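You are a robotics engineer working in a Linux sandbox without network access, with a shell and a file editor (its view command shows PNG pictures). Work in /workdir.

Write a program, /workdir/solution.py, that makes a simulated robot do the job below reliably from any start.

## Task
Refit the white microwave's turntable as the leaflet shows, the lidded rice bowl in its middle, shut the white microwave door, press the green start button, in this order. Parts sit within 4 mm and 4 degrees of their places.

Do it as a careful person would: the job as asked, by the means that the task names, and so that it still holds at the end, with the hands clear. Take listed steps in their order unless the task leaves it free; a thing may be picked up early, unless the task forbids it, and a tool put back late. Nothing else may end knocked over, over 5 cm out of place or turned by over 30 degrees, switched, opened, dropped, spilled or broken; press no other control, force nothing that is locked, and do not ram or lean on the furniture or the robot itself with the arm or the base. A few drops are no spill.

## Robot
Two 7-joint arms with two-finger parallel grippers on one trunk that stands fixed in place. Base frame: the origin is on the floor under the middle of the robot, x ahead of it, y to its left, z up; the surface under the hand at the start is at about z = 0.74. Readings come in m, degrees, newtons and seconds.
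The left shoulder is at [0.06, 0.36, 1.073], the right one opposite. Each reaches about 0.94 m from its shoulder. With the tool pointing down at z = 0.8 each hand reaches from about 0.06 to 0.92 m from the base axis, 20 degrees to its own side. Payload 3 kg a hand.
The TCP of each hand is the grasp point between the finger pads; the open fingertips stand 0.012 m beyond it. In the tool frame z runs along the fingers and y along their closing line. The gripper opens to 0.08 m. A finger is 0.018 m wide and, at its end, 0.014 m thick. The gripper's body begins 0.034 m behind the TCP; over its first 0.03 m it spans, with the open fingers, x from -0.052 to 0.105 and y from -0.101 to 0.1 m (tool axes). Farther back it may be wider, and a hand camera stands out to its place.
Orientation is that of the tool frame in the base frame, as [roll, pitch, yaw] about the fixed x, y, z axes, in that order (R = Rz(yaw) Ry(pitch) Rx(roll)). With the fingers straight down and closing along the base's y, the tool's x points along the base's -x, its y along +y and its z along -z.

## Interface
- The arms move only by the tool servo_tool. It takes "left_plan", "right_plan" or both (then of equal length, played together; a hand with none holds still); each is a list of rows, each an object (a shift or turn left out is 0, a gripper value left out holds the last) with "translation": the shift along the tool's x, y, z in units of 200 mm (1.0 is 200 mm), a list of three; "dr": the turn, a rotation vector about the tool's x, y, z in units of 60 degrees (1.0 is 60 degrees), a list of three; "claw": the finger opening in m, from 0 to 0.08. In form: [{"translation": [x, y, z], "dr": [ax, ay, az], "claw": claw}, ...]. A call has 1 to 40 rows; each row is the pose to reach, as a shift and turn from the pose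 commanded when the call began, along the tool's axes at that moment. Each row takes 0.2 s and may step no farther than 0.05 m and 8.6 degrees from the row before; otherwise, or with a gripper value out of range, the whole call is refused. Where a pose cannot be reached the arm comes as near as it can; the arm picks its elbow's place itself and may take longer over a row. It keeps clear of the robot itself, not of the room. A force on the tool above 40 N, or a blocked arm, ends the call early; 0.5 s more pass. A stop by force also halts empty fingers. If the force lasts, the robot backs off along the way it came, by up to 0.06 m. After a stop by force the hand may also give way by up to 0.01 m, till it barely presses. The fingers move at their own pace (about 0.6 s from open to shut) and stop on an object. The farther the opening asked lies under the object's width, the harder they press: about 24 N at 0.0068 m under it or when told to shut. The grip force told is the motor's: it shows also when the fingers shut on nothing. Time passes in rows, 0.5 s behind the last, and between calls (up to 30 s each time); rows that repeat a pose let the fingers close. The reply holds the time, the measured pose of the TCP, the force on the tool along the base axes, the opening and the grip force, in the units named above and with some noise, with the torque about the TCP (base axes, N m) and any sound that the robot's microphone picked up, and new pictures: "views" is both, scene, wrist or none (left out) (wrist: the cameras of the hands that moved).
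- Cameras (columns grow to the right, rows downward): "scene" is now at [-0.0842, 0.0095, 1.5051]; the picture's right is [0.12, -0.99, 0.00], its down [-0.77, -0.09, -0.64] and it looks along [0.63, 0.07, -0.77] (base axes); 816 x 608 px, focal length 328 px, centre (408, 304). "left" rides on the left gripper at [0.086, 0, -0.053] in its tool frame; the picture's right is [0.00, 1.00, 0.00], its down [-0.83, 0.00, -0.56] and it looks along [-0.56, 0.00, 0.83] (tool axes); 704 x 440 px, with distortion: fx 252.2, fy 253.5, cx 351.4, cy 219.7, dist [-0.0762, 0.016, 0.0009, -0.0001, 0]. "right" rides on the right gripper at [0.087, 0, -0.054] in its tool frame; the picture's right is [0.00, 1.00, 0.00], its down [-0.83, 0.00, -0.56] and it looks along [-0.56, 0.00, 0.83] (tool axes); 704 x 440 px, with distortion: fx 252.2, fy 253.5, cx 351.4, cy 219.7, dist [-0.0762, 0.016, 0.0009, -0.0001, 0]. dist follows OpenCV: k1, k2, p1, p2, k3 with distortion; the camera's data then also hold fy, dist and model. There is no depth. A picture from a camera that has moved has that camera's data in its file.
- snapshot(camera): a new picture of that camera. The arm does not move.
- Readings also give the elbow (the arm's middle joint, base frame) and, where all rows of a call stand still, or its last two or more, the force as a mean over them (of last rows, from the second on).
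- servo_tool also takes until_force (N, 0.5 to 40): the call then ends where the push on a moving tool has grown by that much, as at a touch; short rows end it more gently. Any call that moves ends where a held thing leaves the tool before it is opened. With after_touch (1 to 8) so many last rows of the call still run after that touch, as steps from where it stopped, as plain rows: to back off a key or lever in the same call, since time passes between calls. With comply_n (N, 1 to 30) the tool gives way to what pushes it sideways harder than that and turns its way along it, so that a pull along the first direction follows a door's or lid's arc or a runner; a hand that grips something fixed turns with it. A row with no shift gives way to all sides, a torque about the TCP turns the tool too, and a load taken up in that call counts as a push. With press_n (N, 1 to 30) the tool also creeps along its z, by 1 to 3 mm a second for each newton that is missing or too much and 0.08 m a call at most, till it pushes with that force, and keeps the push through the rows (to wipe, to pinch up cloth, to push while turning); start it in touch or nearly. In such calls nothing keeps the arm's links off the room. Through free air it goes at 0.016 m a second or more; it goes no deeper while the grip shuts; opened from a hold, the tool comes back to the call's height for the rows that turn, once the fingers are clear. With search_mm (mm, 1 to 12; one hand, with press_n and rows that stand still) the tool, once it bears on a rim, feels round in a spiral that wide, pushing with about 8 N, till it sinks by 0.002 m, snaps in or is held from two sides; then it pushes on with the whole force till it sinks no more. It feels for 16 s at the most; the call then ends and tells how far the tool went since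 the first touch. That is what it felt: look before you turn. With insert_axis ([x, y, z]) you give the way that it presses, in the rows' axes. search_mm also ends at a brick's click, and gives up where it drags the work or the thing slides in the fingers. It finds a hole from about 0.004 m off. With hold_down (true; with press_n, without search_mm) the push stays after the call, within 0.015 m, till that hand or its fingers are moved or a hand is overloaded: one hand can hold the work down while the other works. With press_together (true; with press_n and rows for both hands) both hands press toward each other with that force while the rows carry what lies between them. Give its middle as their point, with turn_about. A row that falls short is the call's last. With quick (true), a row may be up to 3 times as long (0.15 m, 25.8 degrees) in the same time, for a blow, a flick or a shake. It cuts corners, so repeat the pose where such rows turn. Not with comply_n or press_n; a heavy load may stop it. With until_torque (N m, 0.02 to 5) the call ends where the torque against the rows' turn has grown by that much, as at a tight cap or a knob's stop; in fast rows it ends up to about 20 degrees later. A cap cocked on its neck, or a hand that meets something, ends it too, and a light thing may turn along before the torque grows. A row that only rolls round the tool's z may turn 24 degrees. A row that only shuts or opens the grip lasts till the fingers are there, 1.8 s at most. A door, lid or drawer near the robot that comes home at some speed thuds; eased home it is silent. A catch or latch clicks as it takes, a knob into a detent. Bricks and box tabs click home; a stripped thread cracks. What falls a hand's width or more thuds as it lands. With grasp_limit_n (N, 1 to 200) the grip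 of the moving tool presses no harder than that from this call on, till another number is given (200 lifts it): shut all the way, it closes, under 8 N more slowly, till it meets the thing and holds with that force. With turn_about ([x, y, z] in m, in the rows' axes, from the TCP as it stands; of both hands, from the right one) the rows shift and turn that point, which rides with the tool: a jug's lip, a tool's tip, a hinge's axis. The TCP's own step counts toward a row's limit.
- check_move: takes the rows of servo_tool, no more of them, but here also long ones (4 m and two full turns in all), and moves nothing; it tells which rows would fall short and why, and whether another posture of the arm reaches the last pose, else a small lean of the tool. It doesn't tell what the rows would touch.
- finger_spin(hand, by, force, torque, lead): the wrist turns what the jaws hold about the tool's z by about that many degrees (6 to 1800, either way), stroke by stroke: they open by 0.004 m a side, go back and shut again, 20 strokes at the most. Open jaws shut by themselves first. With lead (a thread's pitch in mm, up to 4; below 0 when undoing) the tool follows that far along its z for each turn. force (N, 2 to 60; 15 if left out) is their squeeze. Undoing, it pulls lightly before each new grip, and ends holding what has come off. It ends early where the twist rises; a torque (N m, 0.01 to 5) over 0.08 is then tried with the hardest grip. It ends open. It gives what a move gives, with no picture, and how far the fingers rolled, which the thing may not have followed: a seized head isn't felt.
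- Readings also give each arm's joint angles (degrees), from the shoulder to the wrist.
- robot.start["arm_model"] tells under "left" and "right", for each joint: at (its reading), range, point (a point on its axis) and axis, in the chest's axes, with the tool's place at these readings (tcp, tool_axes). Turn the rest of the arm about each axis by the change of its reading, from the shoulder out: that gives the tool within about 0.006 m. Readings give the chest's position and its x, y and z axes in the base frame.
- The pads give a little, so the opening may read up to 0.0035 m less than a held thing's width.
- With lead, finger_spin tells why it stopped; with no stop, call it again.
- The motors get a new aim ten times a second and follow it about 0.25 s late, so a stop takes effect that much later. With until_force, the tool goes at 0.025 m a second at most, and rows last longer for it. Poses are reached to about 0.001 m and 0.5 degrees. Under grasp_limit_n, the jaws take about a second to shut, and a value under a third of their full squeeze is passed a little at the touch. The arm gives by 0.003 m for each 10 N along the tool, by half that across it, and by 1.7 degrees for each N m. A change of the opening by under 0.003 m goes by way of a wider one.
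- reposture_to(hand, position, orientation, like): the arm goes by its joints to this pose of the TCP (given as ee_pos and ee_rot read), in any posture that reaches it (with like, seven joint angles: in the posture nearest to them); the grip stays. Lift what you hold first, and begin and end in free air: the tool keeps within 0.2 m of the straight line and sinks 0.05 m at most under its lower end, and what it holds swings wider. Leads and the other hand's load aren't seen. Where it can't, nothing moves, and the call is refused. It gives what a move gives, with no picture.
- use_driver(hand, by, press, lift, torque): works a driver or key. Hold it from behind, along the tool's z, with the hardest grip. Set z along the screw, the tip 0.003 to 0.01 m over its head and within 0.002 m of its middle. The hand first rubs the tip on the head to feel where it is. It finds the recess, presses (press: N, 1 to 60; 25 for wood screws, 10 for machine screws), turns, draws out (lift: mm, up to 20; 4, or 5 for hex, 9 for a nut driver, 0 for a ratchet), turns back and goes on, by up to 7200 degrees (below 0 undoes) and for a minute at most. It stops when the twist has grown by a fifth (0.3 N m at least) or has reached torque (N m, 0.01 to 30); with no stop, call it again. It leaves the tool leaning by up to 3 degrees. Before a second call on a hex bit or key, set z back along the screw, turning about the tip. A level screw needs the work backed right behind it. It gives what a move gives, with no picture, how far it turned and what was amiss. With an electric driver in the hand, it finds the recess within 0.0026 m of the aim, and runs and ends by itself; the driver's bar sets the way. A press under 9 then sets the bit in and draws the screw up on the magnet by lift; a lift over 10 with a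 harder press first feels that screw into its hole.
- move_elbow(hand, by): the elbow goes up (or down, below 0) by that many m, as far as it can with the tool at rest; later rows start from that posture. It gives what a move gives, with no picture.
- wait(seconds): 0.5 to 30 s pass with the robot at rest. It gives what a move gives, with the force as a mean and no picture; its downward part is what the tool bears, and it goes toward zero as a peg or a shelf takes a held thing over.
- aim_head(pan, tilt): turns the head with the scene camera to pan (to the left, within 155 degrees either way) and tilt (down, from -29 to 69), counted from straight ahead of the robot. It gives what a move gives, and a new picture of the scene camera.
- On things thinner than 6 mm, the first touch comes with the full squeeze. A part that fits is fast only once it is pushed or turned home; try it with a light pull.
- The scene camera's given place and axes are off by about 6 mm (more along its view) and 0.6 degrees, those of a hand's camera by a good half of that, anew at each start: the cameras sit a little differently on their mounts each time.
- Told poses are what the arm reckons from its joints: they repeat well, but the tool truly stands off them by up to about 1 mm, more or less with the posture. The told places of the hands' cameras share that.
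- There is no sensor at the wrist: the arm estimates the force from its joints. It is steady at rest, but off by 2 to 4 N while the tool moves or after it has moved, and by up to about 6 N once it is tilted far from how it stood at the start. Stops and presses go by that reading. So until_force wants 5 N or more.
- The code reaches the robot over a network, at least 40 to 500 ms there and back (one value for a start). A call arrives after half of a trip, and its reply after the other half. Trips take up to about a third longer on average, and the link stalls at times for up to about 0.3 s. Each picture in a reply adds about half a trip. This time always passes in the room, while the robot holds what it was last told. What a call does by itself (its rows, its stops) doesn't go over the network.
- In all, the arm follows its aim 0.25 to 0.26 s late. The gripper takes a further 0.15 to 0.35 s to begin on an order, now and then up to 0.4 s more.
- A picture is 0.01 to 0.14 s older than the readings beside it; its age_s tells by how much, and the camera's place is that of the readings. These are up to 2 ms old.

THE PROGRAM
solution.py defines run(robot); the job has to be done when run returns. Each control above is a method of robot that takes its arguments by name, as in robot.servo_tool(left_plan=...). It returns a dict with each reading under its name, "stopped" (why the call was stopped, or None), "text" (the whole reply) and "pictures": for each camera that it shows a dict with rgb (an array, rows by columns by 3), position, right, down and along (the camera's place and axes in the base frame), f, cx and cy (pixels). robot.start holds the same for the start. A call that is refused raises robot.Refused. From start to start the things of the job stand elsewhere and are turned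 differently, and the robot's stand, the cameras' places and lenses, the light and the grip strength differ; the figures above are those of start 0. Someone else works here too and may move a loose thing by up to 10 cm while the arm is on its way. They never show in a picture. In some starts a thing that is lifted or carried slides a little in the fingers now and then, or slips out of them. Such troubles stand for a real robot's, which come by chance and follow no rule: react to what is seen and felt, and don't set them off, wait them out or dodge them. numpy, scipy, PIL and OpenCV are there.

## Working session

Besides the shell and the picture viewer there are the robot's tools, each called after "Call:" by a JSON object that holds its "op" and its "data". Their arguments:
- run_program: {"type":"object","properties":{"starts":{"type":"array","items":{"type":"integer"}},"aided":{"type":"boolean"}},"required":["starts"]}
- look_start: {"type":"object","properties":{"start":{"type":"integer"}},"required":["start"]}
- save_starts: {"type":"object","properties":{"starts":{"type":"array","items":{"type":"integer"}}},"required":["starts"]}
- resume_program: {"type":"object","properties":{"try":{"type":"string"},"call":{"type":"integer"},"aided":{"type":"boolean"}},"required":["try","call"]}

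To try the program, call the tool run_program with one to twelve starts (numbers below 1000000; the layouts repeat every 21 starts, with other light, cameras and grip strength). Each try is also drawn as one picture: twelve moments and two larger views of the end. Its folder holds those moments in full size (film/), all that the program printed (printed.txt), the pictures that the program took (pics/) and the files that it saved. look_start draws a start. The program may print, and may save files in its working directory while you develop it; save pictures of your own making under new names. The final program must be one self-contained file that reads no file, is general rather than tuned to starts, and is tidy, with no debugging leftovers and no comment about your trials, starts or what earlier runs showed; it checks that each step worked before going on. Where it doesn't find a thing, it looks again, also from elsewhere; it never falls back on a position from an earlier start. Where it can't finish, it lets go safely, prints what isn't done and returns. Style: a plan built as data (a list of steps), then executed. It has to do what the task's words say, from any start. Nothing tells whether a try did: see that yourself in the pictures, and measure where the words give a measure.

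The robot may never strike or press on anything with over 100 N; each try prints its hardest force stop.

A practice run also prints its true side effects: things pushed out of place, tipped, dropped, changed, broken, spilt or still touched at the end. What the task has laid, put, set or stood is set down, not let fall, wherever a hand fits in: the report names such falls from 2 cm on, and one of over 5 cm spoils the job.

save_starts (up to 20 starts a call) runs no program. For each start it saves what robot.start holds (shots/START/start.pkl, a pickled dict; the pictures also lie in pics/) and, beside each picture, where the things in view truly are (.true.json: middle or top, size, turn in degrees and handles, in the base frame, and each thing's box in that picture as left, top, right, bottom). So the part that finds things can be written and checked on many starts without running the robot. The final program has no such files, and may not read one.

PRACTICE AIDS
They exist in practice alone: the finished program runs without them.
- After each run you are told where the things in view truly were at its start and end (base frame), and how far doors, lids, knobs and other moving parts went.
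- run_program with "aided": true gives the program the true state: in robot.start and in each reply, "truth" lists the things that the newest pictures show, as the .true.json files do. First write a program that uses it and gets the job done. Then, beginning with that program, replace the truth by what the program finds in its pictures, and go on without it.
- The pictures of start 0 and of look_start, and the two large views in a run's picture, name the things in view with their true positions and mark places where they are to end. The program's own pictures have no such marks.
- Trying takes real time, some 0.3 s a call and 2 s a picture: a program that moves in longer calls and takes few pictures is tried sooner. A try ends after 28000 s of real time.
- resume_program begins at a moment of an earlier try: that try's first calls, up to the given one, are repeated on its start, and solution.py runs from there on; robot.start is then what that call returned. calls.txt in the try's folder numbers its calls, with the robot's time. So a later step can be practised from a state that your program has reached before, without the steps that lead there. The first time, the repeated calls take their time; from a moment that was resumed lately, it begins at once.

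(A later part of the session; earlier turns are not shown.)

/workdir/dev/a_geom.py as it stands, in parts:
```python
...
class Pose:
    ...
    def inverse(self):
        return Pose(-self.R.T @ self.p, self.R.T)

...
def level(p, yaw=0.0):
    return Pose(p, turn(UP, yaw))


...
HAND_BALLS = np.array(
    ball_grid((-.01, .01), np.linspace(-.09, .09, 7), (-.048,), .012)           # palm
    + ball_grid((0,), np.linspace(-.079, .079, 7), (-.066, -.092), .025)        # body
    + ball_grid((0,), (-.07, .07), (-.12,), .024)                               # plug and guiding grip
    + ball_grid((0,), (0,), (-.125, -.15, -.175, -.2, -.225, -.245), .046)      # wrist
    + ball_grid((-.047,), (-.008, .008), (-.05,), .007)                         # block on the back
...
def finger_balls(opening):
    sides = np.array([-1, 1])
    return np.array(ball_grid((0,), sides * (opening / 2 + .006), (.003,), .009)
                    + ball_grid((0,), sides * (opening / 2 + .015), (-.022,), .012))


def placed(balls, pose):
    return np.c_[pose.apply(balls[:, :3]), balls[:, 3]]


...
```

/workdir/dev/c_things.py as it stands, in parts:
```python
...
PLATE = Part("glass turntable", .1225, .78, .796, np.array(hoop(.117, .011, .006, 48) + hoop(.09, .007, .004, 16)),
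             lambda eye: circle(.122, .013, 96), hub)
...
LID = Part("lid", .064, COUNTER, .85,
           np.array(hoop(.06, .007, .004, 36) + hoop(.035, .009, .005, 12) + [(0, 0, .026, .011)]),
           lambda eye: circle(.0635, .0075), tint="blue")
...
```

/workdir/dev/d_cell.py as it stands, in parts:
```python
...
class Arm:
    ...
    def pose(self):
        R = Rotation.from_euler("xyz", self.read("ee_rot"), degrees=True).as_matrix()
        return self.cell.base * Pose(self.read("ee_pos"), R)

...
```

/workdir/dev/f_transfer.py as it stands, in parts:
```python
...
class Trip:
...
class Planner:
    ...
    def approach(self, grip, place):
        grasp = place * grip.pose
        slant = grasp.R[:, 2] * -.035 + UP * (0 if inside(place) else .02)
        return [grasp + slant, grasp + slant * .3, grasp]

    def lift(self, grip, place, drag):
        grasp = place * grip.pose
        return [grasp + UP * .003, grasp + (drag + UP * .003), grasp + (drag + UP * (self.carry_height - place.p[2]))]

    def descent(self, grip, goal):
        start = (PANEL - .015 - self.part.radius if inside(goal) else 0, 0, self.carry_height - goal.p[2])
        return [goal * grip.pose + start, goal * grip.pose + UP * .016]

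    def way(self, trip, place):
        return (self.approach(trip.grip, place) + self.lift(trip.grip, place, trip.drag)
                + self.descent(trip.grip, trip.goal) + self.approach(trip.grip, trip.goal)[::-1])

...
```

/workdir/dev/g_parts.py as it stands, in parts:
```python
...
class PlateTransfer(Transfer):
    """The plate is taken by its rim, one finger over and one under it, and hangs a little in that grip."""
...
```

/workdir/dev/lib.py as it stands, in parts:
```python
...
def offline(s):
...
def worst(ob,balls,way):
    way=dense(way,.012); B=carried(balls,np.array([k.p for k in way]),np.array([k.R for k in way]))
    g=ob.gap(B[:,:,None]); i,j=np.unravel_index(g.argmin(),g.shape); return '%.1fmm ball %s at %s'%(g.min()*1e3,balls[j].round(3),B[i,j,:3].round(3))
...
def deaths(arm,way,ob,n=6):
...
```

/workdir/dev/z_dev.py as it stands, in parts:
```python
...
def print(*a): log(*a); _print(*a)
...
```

```bash
cd /workdir/dev; cat > t3.py <<'E'
from lib import *
for s in (0,6,12):
    c=offline(s); t=PlateTransfer(c); P=level(c.places[PLATE].p,0); print(s,P.p[:2],c.places[LID].p)
    ob=t.around
    for hp in (-70,-50,-40,-30,-20,-10,0):
        G=t.grips[(hp+90)//10]; ld=np.concatenate([finger_balls(G.width), placed(PLATE.balls, G.pose.inverse())])
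        print(' ',hp,worst(ob,HAND_BALLS,t.approach(G,P)),'|',worst(ob,HAND_BALLS,t.lift(G,P,0)),'|',worst(ob,ld,t.lift(G,P,0))[:7])
c=offline(0); t=PlateTransfer(c); ob=t.around; P=level(c.places[PLATE].p,0)
G=t.grips[7]
for hs in (-10,-5,0,5,10):
    goal=level((0,0,PLATE.seat),hs+20); ld=np.concatenate([finger_balls(G.width), placed(PLATE.balls, G.pose.inverse())])
    print(hs,worst(ob,HAND_BALLS,t.approach(G,goal)),'|',worst(ob,HAND_BALLS,t.descent(G,goal)),'|',worst(ob,ld,t.descent(G,goal))[:7])
goal=level((0,0,PLATE.seat),20)
deaths(c.left,t.way(Trip(0,G,0,goal),P),ob,8)
E
python3 t3.py | sed 's/  */ /g'
```

```text
0 [-0.088 -0.436] [-0.206 -0.272 0.74 ]
 -70 -74.0mm ball [ 0.092 0. -0.066 0.018] at [-0.067 -0.224 0.863] | -65.1mm ball [ 0. 0. -0.125 0.046] at [-0.164 -0.227 0.886] | 30.0mm 
 -50 -50.0mm ball [ 0.103 0.008 -0.067 0.008] at [-0.121 -0.236 0.852] | -46.0mm ball [ 0.092 0. -0.066 0.018] at [-0.122 -0.252 0.85 ] | 30.8mm 
 -40 -32.2mm ball [ 0.092 0. -0.066 0.018] at [-0.148 -0.266 0.845] | -27.3mm ball [ 0.092 0. -0.066 0.018] at [-0.154 -0.261 0.85 ] | 31.5mm 
 -30 -12.3mm ball [ 0.092 0. -0.066 0.018] at [-0.167 -0.284 0.845] | 0.4mm ball [ 0.093 -0.008 -0.053 0.008] at [-0.171 -0.28 0.842] | 32.3mm 
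 -20 4.8mm ball [-0.01 -0.09 -0.048 0.012] at [-0.257 -0.385 0.757] | 6.0mm ball [ 0. -0.079 -0.066 0.025] at [-0.241 -0.38 0.771] | 33.4mm 
 -10 4.8mm ball [-0.01 -0.09 -0.048 0.012] at [-0.263 -0.415 0.757] | -4.0mm ball [ 0. 0. -0.225 0.046] at [-0.647 -0.38 0.91 ] | 34.5mm 
 0 4.8mm ball [-0.01 -0.09 -0.048 0.012] at [-0.264 -0.446 0.757] | -62.0mm ball [ 0. 0. -0.245 0.046] at [-0.672 -0.436 0.91 ] | 33.0mm 
6 [-0.109 -0.433] [-0.236 -0.276 0.74 ]
 -70 -70.0mm ball [ 0.092 0. -0.066 0.018] at [-0.086 -0.228 0.854] | -49.6mm ball [ 0.092 0. -0.066 0.018] at [-0.078 -0.248 0.85 ] | 29.2mm 
 -50 -42.7mm ball [ 0.092 0. -0.066 0.018] at [-0.138 -0.255 0.845] | -37.7mm ball [ 0.092 0. -0.066 0.018] at [-0.143 -0.249 0.85 ] | 33.8mm 
 -40 -20.7mm ball [ 0.092 0. -0.066 0.018] at [-0.16 -0.27 0.845] | -7.3mm ball [ 0. -0.079 -0.092 0.025] at [-0.254 -0.312 0.771] | 34.5mm 
 -30 -5.1mm ball [ 0.01 -0.09 -0.048 0.012] at [-0.262 -0.333 0.757] | -2.4mm ball [ 0. 0. -0.245 0.046] at [-0.626 -0.262 0.91 ] | 34.7mm 
 -20 4.8mm ball [ 0.01 -0.09 -0.048 0.012] at [-0.271 -0.363 0.757] | -58.0mm ball [ 0. 0. -0.245 0.046] at [-0.651 -0.316 0.91 ] | 33.1mm 
 -10 5.0mm ball [ 0.01 -0.09 -0.048 0.012] at [-0.273 -0.394 0.757] | -91.7mm ball [ 0. 0. -0.245 0.046] at [-0.667 -0.374 0.91 ] | 31.5mm 
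 0 5.1mm ball [-0.01 -0.09 -0.048 0.012] at [-0.277 -0.443 0.757] | -66.1mm ball [ 0. 0. -0.245 0.046] at [-0.672 -0.433 0.91 ] | 30.0mm 
12 [-0.139 -0.469] [-0.232 -0.289 0.74 ]
 -70 -41.0mm ball [ 0.092 0. -0.066 0.018] at [-0.118 -0.257 0.863] | -13.6mm ball [ 0.092 0. -0.066 0.018] at [-0.108 -0.284 0.85 ] | -3.0mm 
 -50 -7.9mm ball [ 0.103 0.008 -0.067 0.008] at [-0.163 -0.28 0.855] | -6.6mm ball [ 0.092 0. -0.066 0.018] at [-0.173 -0.285 0.85 ] | -2.2mm 
 -40 -2.4mm ball [ 0.01 -0.09 -0.048 0.012] at [-0.267 -0.348 0.757] | 1.1mm ball [ 0. -0.079 -0.092 0.025] at [-0.284 -0.348 0.771] | -1.5mm 
 -30 5.6mm ball [ 0.01 -0.09 -0.048 0.012] at [-0.28 -0.376 0.757] | 0.6mm ball [ 0. 0. -0.15 0.046] at [-0.544 -0.346 0.91 ] | -0.7mm 
 -20 7.0mm ball [ 0.01 -0.09 -0.048 0.012] at [-0.279 -0.407 0.759] | -45.4mm ball [ 0. 0. -0.175 0.046] at [-0.586 -0.376 0.91 ] | 0.4mm b
 -10 7.1mm ball [ 0. 0. -0.245 0.046] at [-0.481 -0.409 0.952] | -93.3mm ball [ 0. 0. -0.2 0.046] at [-0.622 -0.417 0.91 ] | 1.6mm b
 0 -11.0mm ball [ 0. 0. -0.245 0.046] at [-0.486 -0.469 0.952] | -142.8mm ball [ 0. 0. -0.245 0.046] at [-0.624 -0.469 0.91 ] | 3.0mm b
-10 1.2mm ball [ 0.01 -0.09 -0.048 0.012] at [-0.144 0.036 0.758] | -0.7mm ball [ 0.103 -0.008 -0.067 0.008] at [-0.158 0.13 0.859] | 8.9mm b
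-5 3.7mm ball [ 0.01 -0.09 -0.048 0.012] at [-0.147 0.023 0.758] | 3.6mm ball [ 0.01 -0.09 -0.048 0.012] at [-0.147 0.023 0.776] | 8.8mm b
0 4.0mm ball [ 0. -0.079 -0.066 0.025] at [-0.166 0. 0.769] | 5.0mm ball [-0.01 -0.09 -0.048 0.012] at [-0.148 -0.01 0.776] | 8.9mm b
5 3.7mm ball [-0.01 -0.09 -0.048 0.012] at [-0.147 -0.023 0.758] | 3.6mm ball [-0.01 -0.09 -0.048 0.012] at [-0.147 -0.023 0.776] | 8.9mm b
10 1.2mm ball [-0.01 -0.09 -0.048 0.012] at [-0.144 -0.036 0.758] | 1.0mm ball [-0.01 -0.09 -0.048 0.012] at [-0.144 -0.036 0.776] | 8.8mm b
left alive 0 of 24
 1/74 [-0.1 0. 0.82] q[105, 98, -68, 119, 166, 20, -154] j5
 24/74 [-0.41 -0.01 0.91] q[84, 7, -8, 171, -104, 89, 88] link 10 [-0.62 0.07 0.99]
 24/74 [-0.41 -0.01 0.91] q[82, 7, -6, 171, -104, 89, 88] link 10 [-0.62 0.07 0.99]
 24/74 [-0.41 -0.01 0.91] q[90, 7, -14, 171, -103, 88, 88] link 10 [-0.62 0.07 0.99]
 24/74 [-0.41 -0.01 0.91] q[104, 8, -27, 171, -103, 86, 89] link 10 [-0.62 0.07 0.99]
 24/74 [-0.41 -0.01 0.91] q[95, 8, -18, 171, -103, 87, 88] link 10 [-0.62 0.07 0.99]
 24/74 [-0.41 -0.01 0.91] q[130, 12, -51, 170, -100, 80, 90] link 10 [-0.62 0.07 0.99]
 24/74 [-0.41 -0.01 0.91] q[122, 10, -44, 170, -101, 83, 89] link 10 [-0.62 0.07 0.99]
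```

```bash
cd /workdir/dev; ls -la; wc -l *.py
```

```text
total 128
drwxr-xr-x 3 agent agent  4096 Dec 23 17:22 .
drwxr-xr-x 7 agent agent  4096 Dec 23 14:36 ..
-rw-r--r-- 1 agent agent  7731 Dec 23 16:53 a_geom.py
-rw-r--r-- 1 agent agent  7871 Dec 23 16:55 b_view.py
-rw-r--r-- 1 agent agent  4468 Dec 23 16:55 c_things.py
-rw-r--r-- 1 agent agent 12850 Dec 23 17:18 d_cell.py
-rw-r--r-- 1 agent agent  4547 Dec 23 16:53 e_survey.py
-rw-r--r-- 1 agent agent  7150 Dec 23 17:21 f_transfer.py
-rw-r--r-- 1 agent agent  6584 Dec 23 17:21 g_parts.py
-rw-r--r-- 1 agent agent  6097 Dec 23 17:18 lib.py
-rwxr-xr-x 1 agent agent   298 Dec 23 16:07 mk.sh
-rw-r--r-- 1 agent agent   539 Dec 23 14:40 mont.py
drwxr-xr-x 2 agent agent  4096 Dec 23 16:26 old
-rw-r--r-- 1 agent agent   914 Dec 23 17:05 t1.py
-rw-r--r-- 1 agent agent   759 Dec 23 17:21 t2.py
-rw-r--r-- 1 agent agent   896 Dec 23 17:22 t3.py
-rw-r--r-- 1 agent agent   400 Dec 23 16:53 v.py
-rw-r--r-- 1 agent agent   478 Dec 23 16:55 x1.py
-rw-r--r-- 1 agent agent   716 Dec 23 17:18 x2.py
-rw-r--r-- 1 agent agent   478 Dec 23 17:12 x_main.py
-rw-r--r-- 1 agent agent  4073 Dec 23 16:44 z_dev.py
  185 a_geom.py
  156 b_view.py
   97 c_things.py
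  279 d_cell.py
  104 e_survey.py
  164 f_transfer.py
  151 g_parts.py
  100 lib.py
   10 mont.py
   13 t1.py
   11 t2.py
   14 t3.py
    8 v.py
   12 x1.py
    9 x2.py
   12 x_main.py
   65 z_dev.py
 1390 total
```

```bash
cd /workdir/dev; cat a_geom.py b_view.py
```

```text
from collections.abc import Callable
from dataclasses import dataclass
from itertools import product

import cv2
import numpy as np
from scipy.spatial.distance import cdist
from scipy.spatial.transform import Rotation

UP = np.array([0.0, 0.0, 1.0])


# ---------------------------------------------------------------- poses

def turn(axis, degrees):
    """Rotation matrix about an axis."""
    axis = np.asarray(axis, float)
    return Rotation.from_rotvec(axis / np.linalg.norm(axis) * np.radians(degrees)).as_matrix()


def heading(degrees):
    """Level unit vector."""
    a = np.radians(degrees)
    return np.stack([np.cos(a), np.sin(a), 0 * a], -1)


def wrap(degrees, period=360.0):
    return (degrees + period / 2) % period - period / 2


class Pose:
    """A rigid placement: position p and axes R (columns)."""

    def __init__(self, p, R=np.eye(3)):
        self.p, self.R = np.array(p, float), np.array(R, float)

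    @staticmethod
    def from_axes(p, axes):
        return Pose(p, Rotation.from_matrix(np.transpose(axes)).as_matrix())

    def __mul__(self, other):
        return Pose(self.p + self.R @ other.p, self.R @ other.R)

    def __add__(self, shift):
        return Pose(self.p + shift, self.R)

    def inverse(self):
        return Pose(-self.R.T @ self.p, self.R.T)

    def apply(self, points):
        return np.asarray(points, float) @ self.R.T + self.p

    def turned(self, axis, degrees, about):
        R = turn(axis, degrees)
        return Pose(about + R @ (self.p - about), R @ self.R)

    def rotvec_to(self, other):
        return Rotation.from_matrix(self.R.T @ other.R).as_rotvec()

    def steps_to(self, other, stride, degrees):
        """Evenly spaced poses on the straight way to another pose, that one included."""
        w = self.rotvec_to(other)
        n = int(np.ceil(max(np.linalg.norm(other.p - self.p) / stride,
                            np.degrees(np.linalg.norm(w)) / degrees, 1)))
        return [Pose(self.p + (other.p - self.p) * k / n,
                     self.R @ Rotation.from_rotvec(w * k / n).as_matrix()) for k in range(1, n + 1)]

    @property
    def yaw(self):
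        return np.degrees(np.arctan2(self.R[1, 0] - self.R[0, 1], self.R[0, 0] + self.R[1, 1]))

    @property
    def tilt(self):
        return np.degrees(np.arccos(np.clip(self.R[2, 2], -1, 1)))


def level(p, yaw=0.0):
    return Pose(p, turn(UP, yaw))


def tool(p, yaw, dip, roll=0.0):
    """Tool pose that points along a heading, dip degrees under level; at roll 0 the camera is on top."""
    ahead, d = heading(yaw), np.radians(dip)
    z = ahead * np.cos(d) - UP * np.sin(d)
    x = ahead * np.sin(d) + UP * np.cos(d)
    return Pose(p, np.c_[x, np.cross(z, x), z] @ turn(UP, roll))


# ---------------------------------------------------------------- the arm's shape and reach

def ball_grid(xs, ys, zs, radius):
    return [(x, y, z, radius) for x, y, z in product(xs, ys, zs)]


HAND_BALLS = np.array(
    ball_grid((-.01, .01), np.linspace(-.09, .09, 7), (-.048,), .012)           # palm
    + ball_grid((0,), np.linspace(-.079, .079, 7), (-.066, -.092), .025)        # body
    + ball_grid((0,), (-.07, .07), (-.12,), .024)                               # plug and guiding grip
    + ball_grid((0,), (0,), (-.125, -.15, -.175, -.2, -.225, -.245), .046)      # wrist
    + ball_grid((-.047,), (-.008, .008), (-.05,), .007)                         # block on the back
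    + ball_grid((-.04,), (0,), (-.066, -.088), .017)
    + ball_grid((.103,), (-.008, .008), (-.067,), .008)                         # camera and bracket
    + ball_grid((.093,), (-.008, .008), (-.053,), .008)
    + [(.092, 0, -.066, .018), (.06, 0, -.08, .013), (0, 0, -.08, .034)])


def finger_balls(opening):
    sides = np.array([-1, 1])
    return np.array(ball_grid((0,), sides * (opening / 2 + .006), (.003,), .009)
                    + ball_grid((0,), sides * (opening / 2 + .015), (-.022,), .012))


def placed(balls, pose):
    return np.c_[pose.apply(balls[:, :3]), balls[:, 3]]


def carried(balls, p, R):
    """Balls (x, y, z, radius) of a body, at many of its placements."""
    centres = p[:, None] + balls[:, :3] @ R.transpose(0, 2, 1)
    return np.concatenate([centres, np.broadcast_to(balls[:, 3:], (len(p), len(balls), 1))], 2)


class Chain:
    """Kinematics of one arm, for many postures at once (joint angles in degrees)."""

    def __init__(self, model, chest, inward):
        self.zero = np.array(model["at"])
        self.low, self.high = np.array(model["range"]).T
        self.points = chest.apply(model["point"])
        axes = np.array(model["axis"]) @ chest.R.T
        self.axes = axes / np.linalg.norm(axes, axis=1)[:, None]
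        self.skews = [np.cross(np.eye(3), a) for a in self.axes]
        self.tcp = chest * Pose.from_axes(model["tcp"], model["tool_axes"])
        self.inward = inward

    def frames(self, Q):
        """Tool positions, tool axes, joint points and joint axes."""
        angles = np.radians(Q - self.zero)[:, :, None, None]
        R, t = np.tile(np.eye(3), (len(Q), 1, 1)), np.zeros((len(Q), 3))
        points, axes = [], []
        for i, K in enumerate(self.skews):
            points.append(R @ self.points[i] + t)
            axes.append(R @ self.axes[i])
            R = R @ (np.eye(3) + np.sin(angles[:, i]) * K + (1 - np.cos(angles[:, i])) * (K @ K))
            t = points[-1] - R @ self.points[i]
        return R @ self.tcp.p + t, R @ self.tcp.R, np.stack(points, 1), np.stack(axes, 1)

    def pose(self, q):
        p, R, _, _ = self.frames(np.array([q], float))
        return Pose(p[0], R[0])

    def approach(self, Q, goal, rounds):
        """Least-motion steps toward a pose, as the arm itself takes them; gives postures and misses."""
        for _ in range(rounds):
            p, R, points, axes = self.frames(Q)
            error = np.c_[goal.p - p, Rotation.from_matrix(goal.R @ R.transpose(0, 2, 1)).as_rotvec()]
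            Jt = np.concatenate([np.cross(axes, p[:, None] - points), axes], 2)
            step = (Jt @ np.linalg.solve(Jt.transpose(0, 2, 1) @ Jt + 1e-5 * np.eye(6), error[..., None]))[..., 0]
            Q = Q + np.degrees(step / np.maximum(1, np.abs(step).max(1) / 0.4)[:, None])
        return Q, np.linalg.norm(error, axis=1)

    def slack(self, Q):
        """Degrees left to the nearest joint limit."""
        return np.minimum(Q - self.low, self.high - Q).min(-1)

    def postures(self, goal, count=120):
        """A spread of elbow-up postures that reach a pose."""
        seeds = np.random.default_rng(0).uniform([-60, -20, -100, 50, -160, -25, -200],
                                                 [120, 90, 100, 150, 160, 70, 110], (count, 7))
        Q, miss = self.approach(seeds, goal, 25)
        Q[:, 6] = wrap(Q[:, 6] + 45) - 45
        Q = Q[(miss < 1e-3) & (self.slack(Q) > 1.5) & (np.abs(Q[:, 2]) < 125)]
        return Q[np.unique(np.round(Q / 10), axis=0, return_index=True)[1]]

    def links(self, Q):
        """Balls that cover the arm from the upper arm to the wrist."""
        _, _, points, axes = self.frames(Q)
        elbow, wrist, fore = points[:, 3], points[:, 5], axes[:, 4] * self.inward
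        across, side = axes[:, 3], axes[:, 5] * self.inward
        balls = [(elbow + across * s, .065) for s in (-.05, .05)]
        balls += [((points[:, 1] + 3 * points[:, 2]) / 4, .07)]
        balls += [(wrist - fore * back + side * out, radius) for back, out, radius in (
            (.33, 0, .06), (.27, 0, .06), (.22, 0, .06), (.18, .04, .055), (.13, .075, .038),
            (.09, .085, .036), (.05, .085, .04), (0, .08, .05), (0, .04, .052), (0, -.01, .052))]
        return np.stack([np.c_[centres, np.full(len(Q), radius)] for centres, radius in balls], 1)


# ---------------------------------------------------------------- matching outlines to pictures

def line(*corners, step=0.004):
    """An outline is an array of short segments; this one runs through the corners."""
    points = [np.array(corners[0], float)]
    for corner in corners[1:]:
        count = int(np.ceil(np.linalg.norm(corner - points[-1]) / step))
        points += list(np.linspace(points[-1], corner, count + 1)[1:])
    return np.stack([points[:-1], points[1:]], 1)


def circle(radius, z, count=48, centre=(0, 0)):
    points = radius * heading(np.linspace(0, 360, count + 1)) + (*centre, z)
    return np.stack([points[:-1], points[1:]], 1)


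def threefold(outline):
    return np.concatenate([outline @ turn(UP, a).T for a in (0, 120, 240)])


def tube(spine, radius, eye):
    """The outline of a round rod, seen from a point."""
    across = np.cross(spine[:, 1] - spine[:, 0], eye - spine[:, 0])[:, None]
    across *= radius / np.linalg.norm(across, axis=2, keepdims=True)
    return np.concatenate([spine + across, (spine - across)[:, ::-1]])


def nudged(pose, offsets):
    """Positions and axes of a pose after each offset: a shift, and a turn vector in degrees."""
    return pose.p + offsets[:, :3], Rotation.from_rotvec(offsets[:, 3:], degrees=True).as_matrix() @ pose.R


HUES = {"blue": (-1, 0, 1), "yellow": (.5, .5, -1), "green": (-1, 1, 0)}


class View:
    """A picture with its camera's pose (x right, y down, z ahead)."""

    def __init__(self, picture, camera, screens):
        self.rgb = np.asarray(picture["rgb"], np.float32)
        self.camera, self.screens = camera, screens
        self.focal = np.float32([picture["f"], picture.get("fy", picture["f"])])
        self.centre = np.float32([picture["cx"], picture["cy"]])
        self.distortion = [float(k) for k in picture.get("dist", [0] * 5)]
        self.fields = {}

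    def project(self, points):
        local = np.float32((points - self.camera.p) @ self.camera.R)
        depth = np.maximum(local[..., 2], 1e-3)
        x, y = local[..., 0] / depth, local[..., 1] / depth
        k1, k2, p1, p2, k3 = self.distortion
        r2 = np.minimum(x * x + y * y, 9)
        gain = 1 + r2 * (k1 + r2 * (k2 + r2 * k3)) + 2 * p1 * y + 2 * p2 * x
        return np.stack([x * gain + p2 * r2, y * gain + p1 * r2], -1) * self.focal + self.centre

    def visible(self, outline, pose):
        """Those segments of an outline that are in the picture and hidden by neither fingers nor furniture."""
        points = pose.apply(outline.mean(1))
        pixels = self.project(points)
        rays = points[:, None] + (self.camera.p - points)[:, None] * np.linspace(.04, .8, 30)[:, None]
        shown = (self.screens.gap(np.pad(rays, ((0, 0), (0, 0), (0, 1)))) > 0) & (
            (pixels > 4) & (pixels < np.array(self.rgb.shape[1::-1]) - 8)).all(1)
        return outline[shown] if shown.mean() > .2 else outline

    def channel(self, tint):
        """The picture as brightness, or as how strongly each pixel leans to a colour."""
        if tint in HUES:
            return np.clip(self.rgb @ np.float32(HUES[tint]) / (self.rgb.max(2) + 15), 0, .6)
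        return np.sqrt(self.rgb + 8)

    def edges(self, tint, blur):
        """Per pixel: the edge's strength (0 to 1) as a vector at twice its angle, and the gradient."""
        if (tint, blur) not in self.fields:
            image = cv2.GaussianBlur(self.channel(tint), (0, 0), blur)
            gx, gy = (np.atleast_3d(cv2.Scharr(image, -1, i, 1 - i)) / 32 for i in (1, 0))
            doubled = np.dstack([(gy * gy - gx * gx).sum(2), (-2 * gx * gy).sum(2)])
            size = np.sqrt(np.linalg.norm(doubled, axis=2, keepdims=True)) + 1e-6
            doubled /= size * (size + (.03 / blur if tint in HUES else 2 * np.median(size)))
            self.fields[tint, blur] = np.dstack([doubled, gx.sum(2), gy.sum(2)])
        return self.fields[tint, blur]

    def trace(self, segments):
        """Middles and unit directions of segments in the picture."""
        ends = self.project(segments)
        along = ends[..., 1, :] - ends[..., 0, :]
        return ends.mean(-2), along / (np.linalg.norm(along, axis=-1, keepdims=True) + 1e-9)

    def support(self, pixels, along, tint, blur):
        """How well the picture's edges run in these directions, from -1 to 1; a tint must be on their left."""
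        field = sample(self.edges(tint, blur), pixels)
        u, v = along[..., 0], along[..., 1]
        match = field[..., 0] * (u * u - v * v) + field[..., 1] * 2 * u * v
        return match * np.where(field[..., 2] * v > field[..., 3] * u, 1, .35) if tint else match

    def scores(self, outline, pose, offsets, tint=None, blur=1.0):
        """Mean support of an outline at each offset from a pose."""
        means = []
        for first in range(0, len(offsets), 2000):
            p, R = nudged(pose, offsets[first:first + 2000])
            points = p[:, None] + outline.reshape(-1, 3) @ R.transpose(0, 2, 1)
            means.append(self.support(*self.trace(points.reshape(len(p), -1, 2, 3)), tint, blur).mean(1))
        return np.concatenate(means)

    def pulls(self, outline, pose, spread, reach, tint):
        """Per segment: pixels to the edge nearby, that edge's strength, and pixels moved by each spread."""
        pixels, along = self.trace(pose.apply(outline))
        normal = along[:, ::-1] * (1, -1)
        steps = np.linspace(-reach, reach, 41)
        probes = pixels[:, None] + steps[:, None] * normal[:, None]
        strength = np.maximum(self.support(probes, along[:, None], tint, 1.0), 1e-3)
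        strength = strength / (1 - .9 * strength)
        peak = steps[np.argmax(strength / (1 + (steps / reach) ** 2), 1)]
        weights = strength ** 3 * (np.abs(steps - peak[:, None]) < 1.2)
        p, R = nudged(pose, np.diag(spread) / 10)
        moved = np.array([self.trace(Pose(*nudge).apply(outline))[0] for nudge in zip(p, R)])
        return (weights @ steps / weights.sum(1), np.minimum(strength.max(1), 1),
                ((moved - pixels) * normal).sum(2).T * 10)


def sample(image, pixels):
    return cv2.remap(image, np.float32(pixels), None, cv2.INTER_LINEAR)


def settle(view, outline, pose, spread, tint=None, reaches=(5, 4, 3, 2.5, 2, 2)):
    """Draws an outline onto the edges near it, as far as the spread (m, degrees) makes likely."""
    spread, x, fitted = np.array(spread, float), np.zeros(6), pose
    for reach in reaches:
        gaps, strength, J = view.pulls(outline, fitted, spread, reach, tint)
        step = np.zeros(6)
        for _ in range(4):
            weights = strength ** 2 / (1 + ((gaps - J @ step) / (reach / 4)) ** 2)
            step = np.linalg.solve(J.T * weights @ J + np.eye(6), J.T * weights @ gaps - x)
        x = x + step
        p, R = nudged(pose, np.array([x * spread]))
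        fitted = Pose(p[0], R[0])
    return fitted, view.scores(outline, fitted, np.zeros((1, 6)), tint)[0]


def search(view, outline, pose, offsets, spread, tint=None, blur=1.5, tries=4):
    """Settles an outline from the most promising offsets; gives the best pose and its score."""
    scores, fits = view.scores(outline, pose, offsets, tint, blur), []
    for _ in range(tries):
        best = offsets[[np.argmax(scores)]]
        p, R = nudged(pose, best)
        fits.append(settle(view, outline, Pose(p[0], R[0]), spread, tint, (3, 2.5, 2, 2, 2)))
        scores[(np.abs(offsets - best) <= spread).all(1)] = -1
    return max(fits, key=lambda fit: fit[1])


def grid(**spans):
    """Offsets on a grid; each of x, y, z, roll, pitch, yaw may be given as (half range, step)."""
    axes = [spans.get(name, (0, 1)) for name in ("x", "y", "z", "roll", "pitch", "yaw")]
    values = [np.arange(-round(half / step), round(half / step) + 1) * step for half, step in axes]
    return np.stack(np.meshgrid(*values), -1).reshape(-1, 6).astype(float)
```

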